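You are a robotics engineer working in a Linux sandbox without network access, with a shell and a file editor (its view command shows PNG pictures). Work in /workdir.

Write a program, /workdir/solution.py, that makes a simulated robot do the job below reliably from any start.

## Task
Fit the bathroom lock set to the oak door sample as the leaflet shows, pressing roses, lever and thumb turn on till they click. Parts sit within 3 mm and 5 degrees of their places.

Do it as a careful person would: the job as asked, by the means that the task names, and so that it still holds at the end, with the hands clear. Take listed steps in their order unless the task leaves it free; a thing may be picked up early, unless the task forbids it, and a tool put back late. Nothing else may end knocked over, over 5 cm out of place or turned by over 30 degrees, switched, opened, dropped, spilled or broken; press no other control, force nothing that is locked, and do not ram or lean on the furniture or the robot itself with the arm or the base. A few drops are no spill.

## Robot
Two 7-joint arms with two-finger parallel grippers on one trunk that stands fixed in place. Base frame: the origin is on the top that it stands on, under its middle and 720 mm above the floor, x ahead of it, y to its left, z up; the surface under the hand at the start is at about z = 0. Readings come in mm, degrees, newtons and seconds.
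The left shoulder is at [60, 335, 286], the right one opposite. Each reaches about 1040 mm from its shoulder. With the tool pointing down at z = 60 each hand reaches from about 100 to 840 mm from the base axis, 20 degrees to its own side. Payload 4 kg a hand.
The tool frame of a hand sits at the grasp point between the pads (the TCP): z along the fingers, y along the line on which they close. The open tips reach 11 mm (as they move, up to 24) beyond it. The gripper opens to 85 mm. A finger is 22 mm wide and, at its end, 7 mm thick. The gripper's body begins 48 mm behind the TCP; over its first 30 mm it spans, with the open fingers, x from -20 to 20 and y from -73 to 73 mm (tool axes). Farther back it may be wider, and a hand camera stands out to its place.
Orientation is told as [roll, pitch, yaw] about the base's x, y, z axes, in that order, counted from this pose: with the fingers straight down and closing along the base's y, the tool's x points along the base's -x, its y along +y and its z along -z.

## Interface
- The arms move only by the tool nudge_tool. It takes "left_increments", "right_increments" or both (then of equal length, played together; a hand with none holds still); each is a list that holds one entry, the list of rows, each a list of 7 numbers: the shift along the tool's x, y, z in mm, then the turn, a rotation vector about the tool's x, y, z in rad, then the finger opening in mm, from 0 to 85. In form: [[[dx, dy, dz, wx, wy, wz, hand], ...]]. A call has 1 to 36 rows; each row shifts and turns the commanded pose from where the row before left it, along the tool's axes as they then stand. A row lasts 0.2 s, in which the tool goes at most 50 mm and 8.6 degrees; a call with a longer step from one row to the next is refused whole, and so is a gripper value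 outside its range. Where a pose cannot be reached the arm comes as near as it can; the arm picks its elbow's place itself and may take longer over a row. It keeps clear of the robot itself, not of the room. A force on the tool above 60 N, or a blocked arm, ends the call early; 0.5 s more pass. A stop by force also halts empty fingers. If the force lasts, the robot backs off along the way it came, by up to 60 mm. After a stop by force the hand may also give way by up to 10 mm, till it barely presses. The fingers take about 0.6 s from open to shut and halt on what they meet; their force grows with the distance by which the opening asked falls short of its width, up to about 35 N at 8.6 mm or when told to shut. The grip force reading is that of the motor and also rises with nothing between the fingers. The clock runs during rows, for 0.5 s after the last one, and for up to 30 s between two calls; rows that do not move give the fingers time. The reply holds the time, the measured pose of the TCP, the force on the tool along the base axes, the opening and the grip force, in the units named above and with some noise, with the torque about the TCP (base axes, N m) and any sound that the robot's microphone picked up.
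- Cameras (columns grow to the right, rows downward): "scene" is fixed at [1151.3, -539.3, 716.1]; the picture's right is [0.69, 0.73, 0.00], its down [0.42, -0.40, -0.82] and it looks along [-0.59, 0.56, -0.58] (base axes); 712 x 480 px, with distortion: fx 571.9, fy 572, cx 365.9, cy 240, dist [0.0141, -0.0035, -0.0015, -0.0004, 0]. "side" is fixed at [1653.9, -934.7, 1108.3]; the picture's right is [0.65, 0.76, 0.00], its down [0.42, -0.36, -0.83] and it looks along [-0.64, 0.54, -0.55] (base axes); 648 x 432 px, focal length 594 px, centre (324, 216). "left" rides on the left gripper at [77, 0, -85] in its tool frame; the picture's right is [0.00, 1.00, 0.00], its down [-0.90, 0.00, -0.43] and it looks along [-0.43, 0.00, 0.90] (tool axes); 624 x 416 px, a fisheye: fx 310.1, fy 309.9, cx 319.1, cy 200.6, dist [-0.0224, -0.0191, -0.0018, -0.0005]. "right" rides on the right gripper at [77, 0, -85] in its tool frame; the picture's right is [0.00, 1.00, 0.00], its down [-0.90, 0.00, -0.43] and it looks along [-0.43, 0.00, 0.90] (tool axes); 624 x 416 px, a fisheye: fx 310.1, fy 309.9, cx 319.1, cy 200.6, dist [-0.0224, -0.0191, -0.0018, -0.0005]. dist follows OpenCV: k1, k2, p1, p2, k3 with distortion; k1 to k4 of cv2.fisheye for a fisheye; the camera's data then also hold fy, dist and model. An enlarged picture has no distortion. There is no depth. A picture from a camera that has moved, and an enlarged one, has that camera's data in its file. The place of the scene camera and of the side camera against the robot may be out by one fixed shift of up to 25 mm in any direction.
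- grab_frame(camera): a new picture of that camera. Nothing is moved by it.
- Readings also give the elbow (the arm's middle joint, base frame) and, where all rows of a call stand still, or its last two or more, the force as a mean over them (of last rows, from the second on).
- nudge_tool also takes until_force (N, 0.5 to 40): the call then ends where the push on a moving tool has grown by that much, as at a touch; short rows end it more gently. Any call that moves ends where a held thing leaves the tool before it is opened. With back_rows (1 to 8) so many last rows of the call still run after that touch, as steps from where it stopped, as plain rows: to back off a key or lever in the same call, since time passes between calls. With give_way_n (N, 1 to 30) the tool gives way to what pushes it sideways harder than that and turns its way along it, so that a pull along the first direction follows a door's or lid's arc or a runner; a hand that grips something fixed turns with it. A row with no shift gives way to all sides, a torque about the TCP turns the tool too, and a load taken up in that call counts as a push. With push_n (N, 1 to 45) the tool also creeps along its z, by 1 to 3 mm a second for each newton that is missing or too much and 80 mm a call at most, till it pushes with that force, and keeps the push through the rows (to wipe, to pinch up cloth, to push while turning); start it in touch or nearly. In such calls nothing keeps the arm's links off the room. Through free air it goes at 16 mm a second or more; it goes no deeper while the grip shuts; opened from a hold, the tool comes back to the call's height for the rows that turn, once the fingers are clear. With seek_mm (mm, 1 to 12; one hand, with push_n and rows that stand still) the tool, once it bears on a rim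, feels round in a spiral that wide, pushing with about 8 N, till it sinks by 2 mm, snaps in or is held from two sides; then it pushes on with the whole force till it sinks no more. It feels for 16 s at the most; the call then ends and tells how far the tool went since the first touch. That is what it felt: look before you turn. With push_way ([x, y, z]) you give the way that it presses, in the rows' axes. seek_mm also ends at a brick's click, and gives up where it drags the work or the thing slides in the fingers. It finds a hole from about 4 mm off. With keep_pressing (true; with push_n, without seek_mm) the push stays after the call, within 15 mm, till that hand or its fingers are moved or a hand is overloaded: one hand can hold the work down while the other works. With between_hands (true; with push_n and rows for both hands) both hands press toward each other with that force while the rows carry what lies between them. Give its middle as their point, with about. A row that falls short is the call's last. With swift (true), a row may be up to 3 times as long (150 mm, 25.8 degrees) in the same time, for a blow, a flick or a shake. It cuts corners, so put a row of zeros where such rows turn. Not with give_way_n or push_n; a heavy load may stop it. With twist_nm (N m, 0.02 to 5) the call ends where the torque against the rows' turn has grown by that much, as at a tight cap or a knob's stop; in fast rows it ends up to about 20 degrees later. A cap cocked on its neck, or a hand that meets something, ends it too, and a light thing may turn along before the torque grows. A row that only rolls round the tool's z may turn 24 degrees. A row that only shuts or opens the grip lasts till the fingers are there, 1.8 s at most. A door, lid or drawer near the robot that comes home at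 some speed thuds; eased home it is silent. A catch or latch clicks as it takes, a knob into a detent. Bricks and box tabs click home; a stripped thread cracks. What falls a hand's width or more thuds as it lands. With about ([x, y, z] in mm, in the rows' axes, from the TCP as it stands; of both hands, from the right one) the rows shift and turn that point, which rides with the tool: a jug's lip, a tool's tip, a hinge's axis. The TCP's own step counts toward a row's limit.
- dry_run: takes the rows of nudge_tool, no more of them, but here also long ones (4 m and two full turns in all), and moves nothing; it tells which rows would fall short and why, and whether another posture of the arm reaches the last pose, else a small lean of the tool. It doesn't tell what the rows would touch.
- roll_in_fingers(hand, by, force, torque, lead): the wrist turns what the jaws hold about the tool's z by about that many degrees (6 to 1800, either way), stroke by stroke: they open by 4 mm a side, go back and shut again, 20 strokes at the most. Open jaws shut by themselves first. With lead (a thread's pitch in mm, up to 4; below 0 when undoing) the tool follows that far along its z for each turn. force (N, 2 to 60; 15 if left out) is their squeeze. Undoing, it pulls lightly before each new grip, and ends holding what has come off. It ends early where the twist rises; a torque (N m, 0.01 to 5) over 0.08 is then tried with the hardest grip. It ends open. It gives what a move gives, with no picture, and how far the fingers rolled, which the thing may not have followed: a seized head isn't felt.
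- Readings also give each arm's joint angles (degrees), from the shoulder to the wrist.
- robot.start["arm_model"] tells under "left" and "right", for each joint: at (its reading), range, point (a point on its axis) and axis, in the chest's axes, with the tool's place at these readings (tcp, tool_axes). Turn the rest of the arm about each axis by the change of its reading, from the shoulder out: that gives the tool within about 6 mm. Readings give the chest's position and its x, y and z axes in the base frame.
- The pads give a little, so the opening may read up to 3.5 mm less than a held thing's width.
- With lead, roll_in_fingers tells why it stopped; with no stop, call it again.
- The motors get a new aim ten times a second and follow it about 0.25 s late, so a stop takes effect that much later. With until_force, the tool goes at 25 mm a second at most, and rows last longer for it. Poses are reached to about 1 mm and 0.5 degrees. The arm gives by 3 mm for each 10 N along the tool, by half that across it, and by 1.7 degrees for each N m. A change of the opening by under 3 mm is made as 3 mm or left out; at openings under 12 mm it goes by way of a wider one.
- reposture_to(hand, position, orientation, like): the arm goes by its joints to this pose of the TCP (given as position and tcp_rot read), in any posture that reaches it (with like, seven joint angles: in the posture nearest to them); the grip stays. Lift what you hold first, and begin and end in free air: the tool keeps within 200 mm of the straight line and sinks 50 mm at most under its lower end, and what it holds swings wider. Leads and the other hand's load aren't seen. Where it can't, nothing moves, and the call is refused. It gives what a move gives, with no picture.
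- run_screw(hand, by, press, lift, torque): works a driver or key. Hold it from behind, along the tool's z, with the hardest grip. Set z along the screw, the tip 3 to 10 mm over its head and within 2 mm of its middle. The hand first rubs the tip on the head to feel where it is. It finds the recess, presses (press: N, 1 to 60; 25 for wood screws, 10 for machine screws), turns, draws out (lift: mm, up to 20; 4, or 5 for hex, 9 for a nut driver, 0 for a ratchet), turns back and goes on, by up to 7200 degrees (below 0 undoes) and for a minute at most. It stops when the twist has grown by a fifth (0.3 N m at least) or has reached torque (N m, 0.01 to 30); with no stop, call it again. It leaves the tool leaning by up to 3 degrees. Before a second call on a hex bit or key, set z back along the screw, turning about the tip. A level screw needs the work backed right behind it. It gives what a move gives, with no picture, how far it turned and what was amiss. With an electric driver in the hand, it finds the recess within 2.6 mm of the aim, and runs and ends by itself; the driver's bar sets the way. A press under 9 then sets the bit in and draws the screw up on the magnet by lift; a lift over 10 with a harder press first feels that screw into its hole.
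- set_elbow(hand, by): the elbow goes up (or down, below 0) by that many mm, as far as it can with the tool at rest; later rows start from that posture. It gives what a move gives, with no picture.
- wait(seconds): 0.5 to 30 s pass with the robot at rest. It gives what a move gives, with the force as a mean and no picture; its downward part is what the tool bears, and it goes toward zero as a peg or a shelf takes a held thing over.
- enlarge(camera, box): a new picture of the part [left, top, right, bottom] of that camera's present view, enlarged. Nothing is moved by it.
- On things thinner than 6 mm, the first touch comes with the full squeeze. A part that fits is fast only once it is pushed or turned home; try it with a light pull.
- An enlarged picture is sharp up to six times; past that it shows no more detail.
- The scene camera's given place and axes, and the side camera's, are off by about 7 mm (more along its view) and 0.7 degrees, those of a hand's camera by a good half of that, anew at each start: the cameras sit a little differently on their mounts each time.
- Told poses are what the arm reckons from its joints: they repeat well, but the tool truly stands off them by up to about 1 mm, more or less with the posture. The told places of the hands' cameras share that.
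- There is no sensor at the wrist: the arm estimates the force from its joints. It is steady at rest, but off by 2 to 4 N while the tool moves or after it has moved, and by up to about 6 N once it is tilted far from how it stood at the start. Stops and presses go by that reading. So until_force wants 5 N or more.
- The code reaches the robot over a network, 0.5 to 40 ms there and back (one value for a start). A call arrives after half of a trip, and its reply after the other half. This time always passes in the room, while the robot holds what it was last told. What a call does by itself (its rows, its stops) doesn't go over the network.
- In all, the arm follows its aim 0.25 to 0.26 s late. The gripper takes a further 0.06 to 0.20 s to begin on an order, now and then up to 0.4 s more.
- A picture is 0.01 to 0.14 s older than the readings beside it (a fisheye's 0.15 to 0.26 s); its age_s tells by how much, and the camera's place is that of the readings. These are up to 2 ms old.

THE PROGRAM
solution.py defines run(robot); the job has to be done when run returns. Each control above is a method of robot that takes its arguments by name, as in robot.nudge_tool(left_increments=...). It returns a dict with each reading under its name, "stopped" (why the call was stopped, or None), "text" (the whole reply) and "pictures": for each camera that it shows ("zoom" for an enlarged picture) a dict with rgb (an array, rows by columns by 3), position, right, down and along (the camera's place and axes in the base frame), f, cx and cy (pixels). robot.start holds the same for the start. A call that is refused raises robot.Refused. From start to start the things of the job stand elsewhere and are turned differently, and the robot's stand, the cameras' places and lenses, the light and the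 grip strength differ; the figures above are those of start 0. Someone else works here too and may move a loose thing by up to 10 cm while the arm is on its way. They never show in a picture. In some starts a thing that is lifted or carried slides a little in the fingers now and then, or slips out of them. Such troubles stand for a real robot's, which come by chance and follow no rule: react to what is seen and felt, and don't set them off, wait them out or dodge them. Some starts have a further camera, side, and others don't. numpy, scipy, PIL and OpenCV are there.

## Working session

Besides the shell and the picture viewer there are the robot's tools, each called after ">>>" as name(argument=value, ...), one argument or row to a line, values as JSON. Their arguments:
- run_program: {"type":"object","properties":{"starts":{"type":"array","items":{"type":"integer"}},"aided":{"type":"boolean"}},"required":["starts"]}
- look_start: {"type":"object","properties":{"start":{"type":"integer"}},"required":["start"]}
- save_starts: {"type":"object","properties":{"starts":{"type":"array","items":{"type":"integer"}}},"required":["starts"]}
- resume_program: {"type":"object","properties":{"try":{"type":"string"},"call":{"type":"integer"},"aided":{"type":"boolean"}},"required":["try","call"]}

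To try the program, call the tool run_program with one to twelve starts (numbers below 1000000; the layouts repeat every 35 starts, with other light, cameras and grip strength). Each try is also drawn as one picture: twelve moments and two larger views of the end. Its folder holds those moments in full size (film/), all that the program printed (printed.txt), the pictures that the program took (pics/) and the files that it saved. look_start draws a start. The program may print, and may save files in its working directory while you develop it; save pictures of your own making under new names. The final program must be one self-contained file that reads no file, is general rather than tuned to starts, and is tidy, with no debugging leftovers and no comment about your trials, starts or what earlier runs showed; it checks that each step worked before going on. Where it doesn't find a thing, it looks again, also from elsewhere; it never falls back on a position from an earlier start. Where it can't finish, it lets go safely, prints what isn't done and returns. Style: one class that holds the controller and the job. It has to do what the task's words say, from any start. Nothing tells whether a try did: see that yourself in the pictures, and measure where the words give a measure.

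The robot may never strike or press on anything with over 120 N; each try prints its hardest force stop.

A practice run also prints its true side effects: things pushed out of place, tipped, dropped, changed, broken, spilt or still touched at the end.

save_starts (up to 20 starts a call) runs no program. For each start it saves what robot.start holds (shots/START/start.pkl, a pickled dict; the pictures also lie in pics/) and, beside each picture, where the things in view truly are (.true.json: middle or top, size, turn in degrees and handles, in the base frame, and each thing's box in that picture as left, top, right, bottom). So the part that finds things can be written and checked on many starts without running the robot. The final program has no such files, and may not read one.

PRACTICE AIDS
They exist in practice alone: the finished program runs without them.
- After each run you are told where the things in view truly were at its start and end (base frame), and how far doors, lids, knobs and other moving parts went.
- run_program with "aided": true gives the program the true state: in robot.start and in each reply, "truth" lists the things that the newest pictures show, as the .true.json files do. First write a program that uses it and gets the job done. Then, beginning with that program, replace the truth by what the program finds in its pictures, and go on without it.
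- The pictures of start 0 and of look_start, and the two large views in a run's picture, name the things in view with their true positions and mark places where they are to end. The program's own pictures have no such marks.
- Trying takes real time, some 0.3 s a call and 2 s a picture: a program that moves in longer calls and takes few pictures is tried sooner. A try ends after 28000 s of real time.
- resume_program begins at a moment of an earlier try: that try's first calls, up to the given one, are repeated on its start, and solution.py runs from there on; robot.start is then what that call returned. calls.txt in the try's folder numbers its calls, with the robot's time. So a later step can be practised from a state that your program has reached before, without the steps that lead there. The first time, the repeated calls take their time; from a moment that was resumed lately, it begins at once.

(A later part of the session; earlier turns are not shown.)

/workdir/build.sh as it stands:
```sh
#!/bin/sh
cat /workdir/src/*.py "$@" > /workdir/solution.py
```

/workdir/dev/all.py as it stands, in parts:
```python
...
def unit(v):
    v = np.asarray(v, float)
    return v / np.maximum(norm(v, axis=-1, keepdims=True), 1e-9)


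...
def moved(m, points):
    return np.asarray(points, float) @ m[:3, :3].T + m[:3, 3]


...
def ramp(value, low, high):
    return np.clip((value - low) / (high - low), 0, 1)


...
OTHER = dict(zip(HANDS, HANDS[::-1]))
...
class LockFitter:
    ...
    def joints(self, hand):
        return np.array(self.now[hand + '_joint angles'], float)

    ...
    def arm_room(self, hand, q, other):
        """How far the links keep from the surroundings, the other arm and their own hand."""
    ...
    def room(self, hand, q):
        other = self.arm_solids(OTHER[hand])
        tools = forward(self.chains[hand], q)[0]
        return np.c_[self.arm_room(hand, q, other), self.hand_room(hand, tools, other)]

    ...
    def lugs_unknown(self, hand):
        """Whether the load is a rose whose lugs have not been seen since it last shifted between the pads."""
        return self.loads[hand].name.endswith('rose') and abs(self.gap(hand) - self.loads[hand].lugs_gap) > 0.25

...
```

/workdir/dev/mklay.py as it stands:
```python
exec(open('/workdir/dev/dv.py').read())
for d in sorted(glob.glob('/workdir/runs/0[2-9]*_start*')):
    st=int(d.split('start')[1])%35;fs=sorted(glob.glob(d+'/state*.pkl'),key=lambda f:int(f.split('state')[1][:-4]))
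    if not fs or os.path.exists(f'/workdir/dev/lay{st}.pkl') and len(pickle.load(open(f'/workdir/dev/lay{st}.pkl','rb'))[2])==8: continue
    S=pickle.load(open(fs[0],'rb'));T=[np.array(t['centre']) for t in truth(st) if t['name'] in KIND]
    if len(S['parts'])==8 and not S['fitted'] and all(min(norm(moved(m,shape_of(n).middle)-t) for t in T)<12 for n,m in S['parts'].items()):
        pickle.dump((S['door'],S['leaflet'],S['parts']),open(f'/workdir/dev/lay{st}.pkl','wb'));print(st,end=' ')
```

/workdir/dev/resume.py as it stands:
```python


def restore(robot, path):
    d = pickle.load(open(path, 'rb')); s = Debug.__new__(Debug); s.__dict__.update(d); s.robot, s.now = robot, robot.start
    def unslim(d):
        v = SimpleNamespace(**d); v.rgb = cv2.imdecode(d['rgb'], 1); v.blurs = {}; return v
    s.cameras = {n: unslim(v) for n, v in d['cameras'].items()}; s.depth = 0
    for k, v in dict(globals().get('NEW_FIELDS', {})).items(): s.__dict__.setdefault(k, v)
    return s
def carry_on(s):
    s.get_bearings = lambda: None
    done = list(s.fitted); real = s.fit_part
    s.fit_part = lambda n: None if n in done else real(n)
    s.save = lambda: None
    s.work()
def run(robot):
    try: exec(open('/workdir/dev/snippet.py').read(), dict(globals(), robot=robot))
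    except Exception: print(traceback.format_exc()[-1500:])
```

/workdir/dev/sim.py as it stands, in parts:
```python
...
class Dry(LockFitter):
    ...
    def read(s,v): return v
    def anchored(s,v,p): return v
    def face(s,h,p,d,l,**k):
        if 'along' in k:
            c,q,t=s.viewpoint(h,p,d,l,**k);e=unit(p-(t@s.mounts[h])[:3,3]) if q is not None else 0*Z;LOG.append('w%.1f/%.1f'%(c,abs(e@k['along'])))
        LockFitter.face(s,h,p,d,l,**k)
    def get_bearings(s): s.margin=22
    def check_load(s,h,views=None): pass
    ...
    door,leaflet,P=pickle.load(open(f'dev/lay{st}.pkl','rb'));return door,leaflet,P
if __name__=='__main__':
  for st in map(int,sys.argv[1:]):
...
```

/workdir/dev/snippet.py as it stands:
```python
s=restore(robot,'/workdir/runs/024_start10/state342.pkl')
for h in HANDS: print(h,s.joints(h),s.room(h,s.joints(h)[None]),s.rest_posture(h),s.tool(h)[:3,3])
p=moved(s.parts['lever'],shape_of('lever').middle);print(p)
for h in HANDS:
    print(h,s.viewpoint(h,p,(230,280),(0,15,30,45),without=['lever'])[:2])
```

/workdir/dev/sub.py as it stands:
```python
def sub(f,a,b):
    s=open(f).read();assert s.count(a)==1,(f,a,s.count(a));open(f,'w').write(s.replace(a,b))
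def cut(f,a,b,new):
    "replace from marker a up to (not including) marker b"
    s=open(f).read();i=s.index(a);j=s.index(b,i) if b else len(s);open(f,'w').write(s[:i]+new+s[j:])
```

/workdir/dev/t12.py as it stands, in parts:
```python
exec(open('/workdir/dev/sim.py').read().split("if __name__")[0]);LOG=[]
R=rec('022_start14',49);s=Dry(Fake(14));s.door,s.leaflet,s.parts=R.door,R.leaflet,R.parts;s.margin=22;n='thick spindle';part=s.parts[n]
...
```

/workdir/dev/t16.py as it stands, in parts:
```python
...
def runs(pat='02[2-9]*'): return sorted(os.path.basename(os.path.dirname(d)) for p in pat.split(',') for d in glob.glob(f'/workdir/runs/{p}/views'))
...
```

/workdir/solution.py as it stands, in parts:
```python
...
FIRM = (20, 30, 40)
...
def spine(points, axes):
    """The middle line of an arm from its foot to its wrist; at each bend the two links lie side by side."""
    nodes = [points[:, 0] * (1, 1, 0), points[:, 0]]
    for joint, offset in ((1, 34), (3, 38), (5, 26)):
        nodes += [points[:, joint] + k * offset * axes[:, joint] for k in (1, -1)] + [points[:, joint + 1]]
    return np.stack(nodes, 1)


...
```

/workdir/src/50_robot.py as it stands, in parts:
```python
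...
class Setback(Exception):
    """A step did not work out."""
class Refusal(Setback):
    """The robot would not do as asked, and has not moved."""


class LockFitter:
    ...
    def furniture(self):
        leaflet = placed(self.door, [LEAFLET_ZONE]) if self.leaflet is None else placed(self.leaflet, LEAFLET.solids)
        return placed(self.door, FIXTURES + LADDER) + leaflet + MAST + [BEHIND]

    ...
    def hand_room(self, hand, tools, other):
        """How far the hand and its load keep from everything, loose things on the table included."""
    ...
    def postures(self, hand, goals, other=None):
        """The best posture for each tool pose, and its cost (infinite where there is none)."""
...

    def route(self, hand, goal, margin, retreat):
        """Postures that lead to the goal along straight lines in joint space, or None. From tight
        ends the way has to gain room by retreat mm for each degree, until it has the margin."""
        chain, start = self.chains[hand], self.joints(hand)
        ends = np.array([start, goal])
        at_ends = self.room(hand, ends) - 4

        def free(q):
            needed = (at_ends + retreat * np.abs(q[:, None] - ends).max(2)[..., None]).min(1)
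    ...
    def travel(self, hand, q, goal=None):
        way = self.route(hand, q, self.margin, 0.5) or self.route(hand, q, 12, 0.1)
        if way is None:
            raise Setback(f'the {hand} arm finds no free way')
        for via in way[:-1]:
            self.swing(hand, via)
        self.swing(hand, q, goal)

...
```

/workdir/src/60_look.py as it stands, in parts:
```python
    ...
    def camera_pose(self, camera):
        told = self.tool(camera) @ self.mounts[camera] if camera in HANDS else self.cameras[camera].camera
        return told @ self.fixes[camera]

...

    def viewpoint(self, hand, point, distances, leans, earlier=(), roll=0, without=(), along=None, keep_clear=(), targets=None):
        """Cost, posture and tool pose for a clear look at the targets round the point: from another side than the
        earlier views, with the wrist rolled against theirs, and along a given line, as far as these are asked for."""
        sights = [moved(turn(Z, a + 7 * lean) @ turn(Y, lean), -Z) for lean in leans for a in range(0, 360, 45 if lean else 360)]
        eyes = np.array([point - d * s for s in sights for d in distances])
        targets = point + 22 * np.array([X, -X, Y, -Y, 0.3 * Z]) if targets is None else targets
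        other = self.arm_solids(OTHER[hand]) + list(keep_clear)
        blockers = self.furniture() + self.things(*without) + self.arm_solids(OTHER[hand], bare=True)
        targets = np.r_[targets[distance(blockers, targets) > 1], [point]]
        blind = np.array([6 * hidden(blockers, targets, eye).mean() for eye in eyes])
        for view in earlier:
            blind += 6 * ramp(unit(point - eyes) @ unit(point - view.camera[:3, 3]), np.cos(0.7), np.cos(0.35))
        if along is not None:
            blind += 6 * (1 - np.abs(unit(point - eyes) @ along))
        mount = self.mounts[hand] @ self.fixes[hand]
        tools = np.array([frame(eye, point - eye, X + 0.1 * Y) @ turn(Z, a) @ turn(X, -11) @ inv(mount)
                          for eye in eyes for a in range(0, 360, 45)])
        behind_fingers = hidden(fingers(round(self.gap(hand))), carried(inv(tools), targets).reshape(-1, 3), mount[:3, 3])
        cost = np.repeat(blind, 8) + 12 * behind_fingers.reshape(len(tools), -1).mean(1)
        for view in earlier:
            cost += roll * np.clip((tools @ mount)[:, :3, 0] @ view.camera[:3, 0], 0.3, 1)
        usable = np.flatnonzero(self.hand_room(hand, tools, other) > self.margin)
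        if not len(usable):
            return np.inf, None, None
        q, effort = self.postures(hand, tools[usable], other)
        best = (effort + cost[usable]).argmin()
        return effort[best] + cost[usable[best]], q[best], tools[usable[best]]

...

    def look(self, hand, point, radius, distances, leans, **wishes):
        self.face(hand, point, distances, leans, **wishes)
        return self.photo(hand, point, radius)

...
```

```bash
cd /workdir && export OMP_NUM_THREADS=1 OPENBLAS_NUM_THREADS=1 && cat > /tmp/t.py <<'EOF'
src=open('/workdir/dev/sim.py').read().replace("if __name__=='__main__':","""
real_travel=LockFitter.travel
def travel(s,h,q,goal=None):
    try: real_travel(s,h,q,goal)
    except Setback as e:
        print(h,s.joints(h),q,s.joints(OTHER[h]),s.room(h,np.array([s.joints(h),q])).ravel())
        way=np.linspace(s.joints(h),q,15);print(s.room(h,way).T.round());print(s.arm_room(h,way,[]).round())
        pickle.dump((dict((k,v) for k,v in vars(s).items() if k not in('robot','cameras')),h,q),open('/tmp/noway%d.pkl'%st,'wb'));raise
LockFitter.travel=travel
if 1:""")
exec(src)
EOF
python3 /tmp/t.py 4 19 | cut -c1-250
```

```text
left [ 10.   -20.     0.   104.     0.    96.   -44.62] [ 85.85  63.82  14.41  73.25  35.59  97.4  -67.73] [ 49.32  44.22   0.23  71.65  -0.14  64.12 118.  ] [54.68 47.2  18.89 57.85]
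[[ 55.  82.  82.  82.  53.  13. -25. -69. -57. -77. -27.  -4.  -2.   6.  19.]
 [ 47.  60.  69.  69.  33. -10. -53. -59. -43. -33. -26. -12.  24.  41.  58.]]
[55. 82. 82. 82. 82. 82. 82. 82. 82. 82. 82. 82. 82. 82. 82.]
first rose: the left arm finds no free way
stop
Not fitted: first rose, second rose, lever, thumb turn
4 T=315 cpu=21 | latch: l c1.1/0.0 lean4 0s w3.7/0.8 push[16,0s] | bolt: l c0.4/0.0 lean4 0s w2.8/0.9 push[19,1s] | thick s: r c0.5/0.0 lean0 1s w1.7/0.8 push[15,1s] push[9,0s] | thin sp: l c0.4/0.0 lean0 0s w1.6/0.8 push[15,0s] push[9,0s] | first r:
left [  0.   -20.     0.   104.     0.    96.    -5.81] [ 85.99  63.91  14.37  73.36  35.4   97.42 -67.96] [ 47.53  44.22  -3.25  71.74   2.42  64.07 -33.84] [57.87 39.54 20.45 58.88]
[[ 58.  60.  77.  82.  74.  30. -17. -64. -59. -84. -37.   5.   5.  10.  20.]
 [ 40.  42.  53.  69.  45.   5. -30. -65. -50. -42. -22. -13.  14.  52.  59.]]
[58. 60. 77. 82. 82. 82. 82. 82. 82. 82. 82. 82. 82. 82. 81.]
first rose: the left arm finds no free way
stop
Not fitted: first rose, second rose, lever, thumb turn
19 T=311 cpu=19 | latch: l c2.0/0.0 lean9 0s w3.5/0.8 push[17,1s] | bolt: r c0.3/0.0 lean4 0s w2.1/0.8 push[16,0s] | thick s: r c0.5/0.0 lean0 0s w1.7/0.8 push[15,1s] push[9,0s] | thin sp: l c0.4/0.0 lean0 1s w1.4/0.9 push[17,0s] push[9,0s] | first r
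```

```bash
cd /workdir && export OMP_NUM_THREADS=1 OPENBLAS_NUM_THREADS=1 && cat > /tmp/e.py <<'EOF'
exec(open('/workdir/dev/sub.py').read())
f='/workdir/src/60_look.py'
sub(f,'''    def viewpoint(self, hand, point, distances, leans, earlier=(), roll=0, without=(), along=None, keep_clear=(), targets=None):
        """Cost, posture and tool pose for a clear look at the targets round the point: from another side than the
''','''    def viewpoints(self, hand, point, distances, leans, earlier=(), roll=0, without=(), along=None, keep_clear=(), targets=None):
        """Costs, postures and tool poses for a clear look at the targets round the point: from another side than the
''')
cut(f,'''        usable = np.flatnonzero(self.hand_room(hand, tools, other) > self.margin)''','''    def look(self''','''        usable = self.hand_room(hand, tools, other) > self.margin
        if not usable.any():
            return []
        q, effort = self.postures(hand, tools[usable], other)
        best = sorted(zip(effort + cost[usable], q, tools[usable]), key=rating)[:40]
        return [(cost + self.detour(hand, q), q, tool) for cost, q, tool in best if np.isfinite(cost)]

    def face(self, hand, point, distances, leans, **wishes):
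        for _, q, tool in sorted(self.viewpoints(hand, point, distances, leans, **wishes), key=rating)[:8]:
            with suppress(Refusal):
                return self.travel(hand, q, tool)
        raise Setback(f'the {hand} hand finds no place to look from')

''')
f='/workdir/src/50_robot.py'
sub(f,"raise Setback(f'the {hand} arm finds no free way')","raise Refusal(f'the {hand} arm finds no free way')")
sub(f,'''    """The robot would not do as asked, and has not moved."""''','''    """A move cannot be made; the robot has not stirred.""\"''')
sub(f,'''    def route(self, hand, goal, margin, retreat):''','''    def detour(self, hand, q):
        """A cost for a posture whose straight way leads through the other arm or the furniture."""
        return 2 * ramp(self.room(hand, np.linspace(self.joints(hand), q, 9)[1:-1]).min(), 10, -60)

    def route(self, hand, goal, margin, retreat):''')
f='/workdir/dev/sim.py'
cut(f,"    def face(s,h,p,d,l,**k):","    def get_bearings",'''    def face(s,h,p,d,l,**k):
        LockFitter.face(s,h,p,d,l,**k)
        if 'along' in k: LOG.append('w%.1f'%abs(unit(p-s.camera_pose(h)[:3,3])@k['along']))
''')
EOF
python3 /tmp/e.py; (timeout 560 python3 dev/sim.py 0 1 2 3 4 5 6 7 8 9 > /tmp/s1.txt 2>&1 &  timeout 560 python3 dev/sim.py 11 12 14 19 22 24 26 30 > /tmp/s2.txt 2>&1; wait); cat /tmp/s1.txt /tmp/s2.txt | grep -v 'is fitted' | sed 's/push\[[^]]*\] *//g; s/\/0.0//g; s/ [0-9]s//g; s/,[0-9]s\]/]/g; s/ lean[0-9]*//g; s/hand_over\[[0-9]*\]/H/g; s/| [a-z ]*:/|/g' | cut -c1-300
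```

```text
0 T=581 cpu=24 | l c1.1 w0.9 | l c0.5 w0.9 | r c0.5 w0.8 | r c0.5 w0.8 | r c1.2 w0.6 | l c1.3 w0.9 | l c1.7 H w0.8 | l c1.1 H w0.8
1 T=560 cpu=20 | l c1.3 w0.8 | l c0.6 w0.9 | r c0.5 w0.8 | l c0.4 w0.8 | r c0.2 w0.9 | l c1.8 w0.9 | r c2.1 H w0.9 | r c0.2 H w0.9
2 T=548 cpu=17 | l c0.6 w0.8 | l c0.8 w0.9 | r c0.5 w0.8 | l c0.5 w0.8 | r c0.2 w0.3 | l c1.1 w0.9 | l c6.4 H w0.8 | r c0.5 H w0.9
3 T=566 cpu=19 | l c1.7 w0.9 | r c2.4 w0.8 | r c0.5 w0.8 | r c0.5 w0.8 | r c0.2 w0.7 | l c1.3 w0.9 | l c4.6 H w0.7 | l c0.3 H w0.8
4 T=579 cpu=18 | l c1.1 w0.8 | l c0.4 w0.9 | r c0.5 w0.8 | l c0.4 w0.8 | r c0.2 w0.6 | l c0.3 w0.8 | r c5.1 H w0.8 | l c1.0 H w0.8
5 T=601 cpu=23 | r c5.9 put_down[15] clear_away[49] | r c0.7 w0.9 | l c1.0 w0.8 | l c0.6 w0.8 | l c1.5 w0.8 | r c0.5 w0.9 | l c2.0 w0.9 | r c1.8 w0.9 | l c4.2 H w0.9
6 T=563 cpu=27 | l c0.4 w0.9 | r c6.1 w0.8 | r c0.5 w0.7 | r c0.5 w0.8 | r c0.2 w0.9 | l c1.5 w0.9 | l c2.3 H w0.7 | l c2.9 H w0.8
7 T=588 cpu=27 | l c0.9 w0.8 | r c5.3 w0.8 | r c0.5 w0.8 | l c0.4 w0.9 | r c0.3 w0.9 | r c0.2 w0.7 | l c4.4 H w0.8 | r c3.0 H w0.9
8 T=574 cpu=28 | l c0.4 w0.8 | l c4.0 w0.9 | r c0.5 w0.8 | l c0.5 w0.8 | r c0.2 w0.8 | r c0.2 w0.3 | l c5.8 put_down[8] | r c1.1 H w0.9 | l c0.6 H w0.8
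9 T=550 cpu=25 | l c2.0 w0.8 | r c0.7 w0.8 | r c0.5 w0.8 | l c0.4 w0.9 | r c0.2 w0.9 | r c0.2 w0.7 | l c1.6 H w0.8 | l c2.2 H w0.8
11 T=618 cpu=22 | l c1.3 w0.8 | r c3.0 put_down[8] | l c0.5 w0.9 | r c0.5 w0.8 | l c0.5 w0.8 | r c0.2 w0.4 | l c1.3 w0.9 | l c4.0 H w0.8 | r c8.8 H w0.9
12 T=579 cpu=21 | l c0.5 w0.8 | r c0.6 w0.8 | r c0.5 w0.8 | l c0.4 w0.9 | r c2.0 w0.7 | r c0.3 w0.3 | l c1.1 H w0.8 | l c2.9 H w0.8
14 T=598 cpu=19 | r c0.4 w0.8 | r c1.6 w0.8 | r c0.5 w0.8 | l c0.5 w0.9 | r c0.2 w0.6 | l c1.0 w0.9 | l c1.5 H w0.8 | r c1.0 H w0.9
19 T=550 cpu=21 | l c2.0 w0.8 | r c0.3 w0.8 | r c0.5 w0.8 | l c0.4 w0.9 | r c0.2 w0.3 | r c0.2 w0.3 | l c1.2 H w0.8 | l c4.1 H w0.8
22 T=569 cpu=19 | r c1.5 put_down[6] | l c3.9 w0.9 | l c1.0 w0.9 | r c0.5 w0.7 | r c0.6 w0.7 | l c0.4 w0.7 | l c0.2 w0.9 | r c0.9 H w0.9 | r c3.2 H w0.9
24 T=628 cpu=24 | l c0.5 w0.8 | r c1.2 w0.8 | r c0.5 w0.8 | l c0.5 w0.9 | l c1.2 w0.9 | r c0.4 w0.9 | r c5.3 put_down[11] | l c1.0 H w0.8 | l c7.2 put_down[7] | r c2.6 H w0.9
26 T=635 cpu=29 | r c1.3 w0.8 | l c7.0 put_down[7] | r c1.4 w0.8 | r c0.5 w0.8 | l c0.4 w0.9 | r c0.2 w0.5 | l c0.4 w0.8 | r c1.3 H w0.9 | l c3.2 H w0.8
30 T=571 cpu=28 | r c1.2 put_down[8] | l c0.5 w0.8 | l c0.4 w0.9 | r c0.5 w0.8 | l c0.4 w0.8 | r c0.2 w0.9 | r c0.2 w0.8 | l c3.6 H w0.8 | l c0.7 H w0.8
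```

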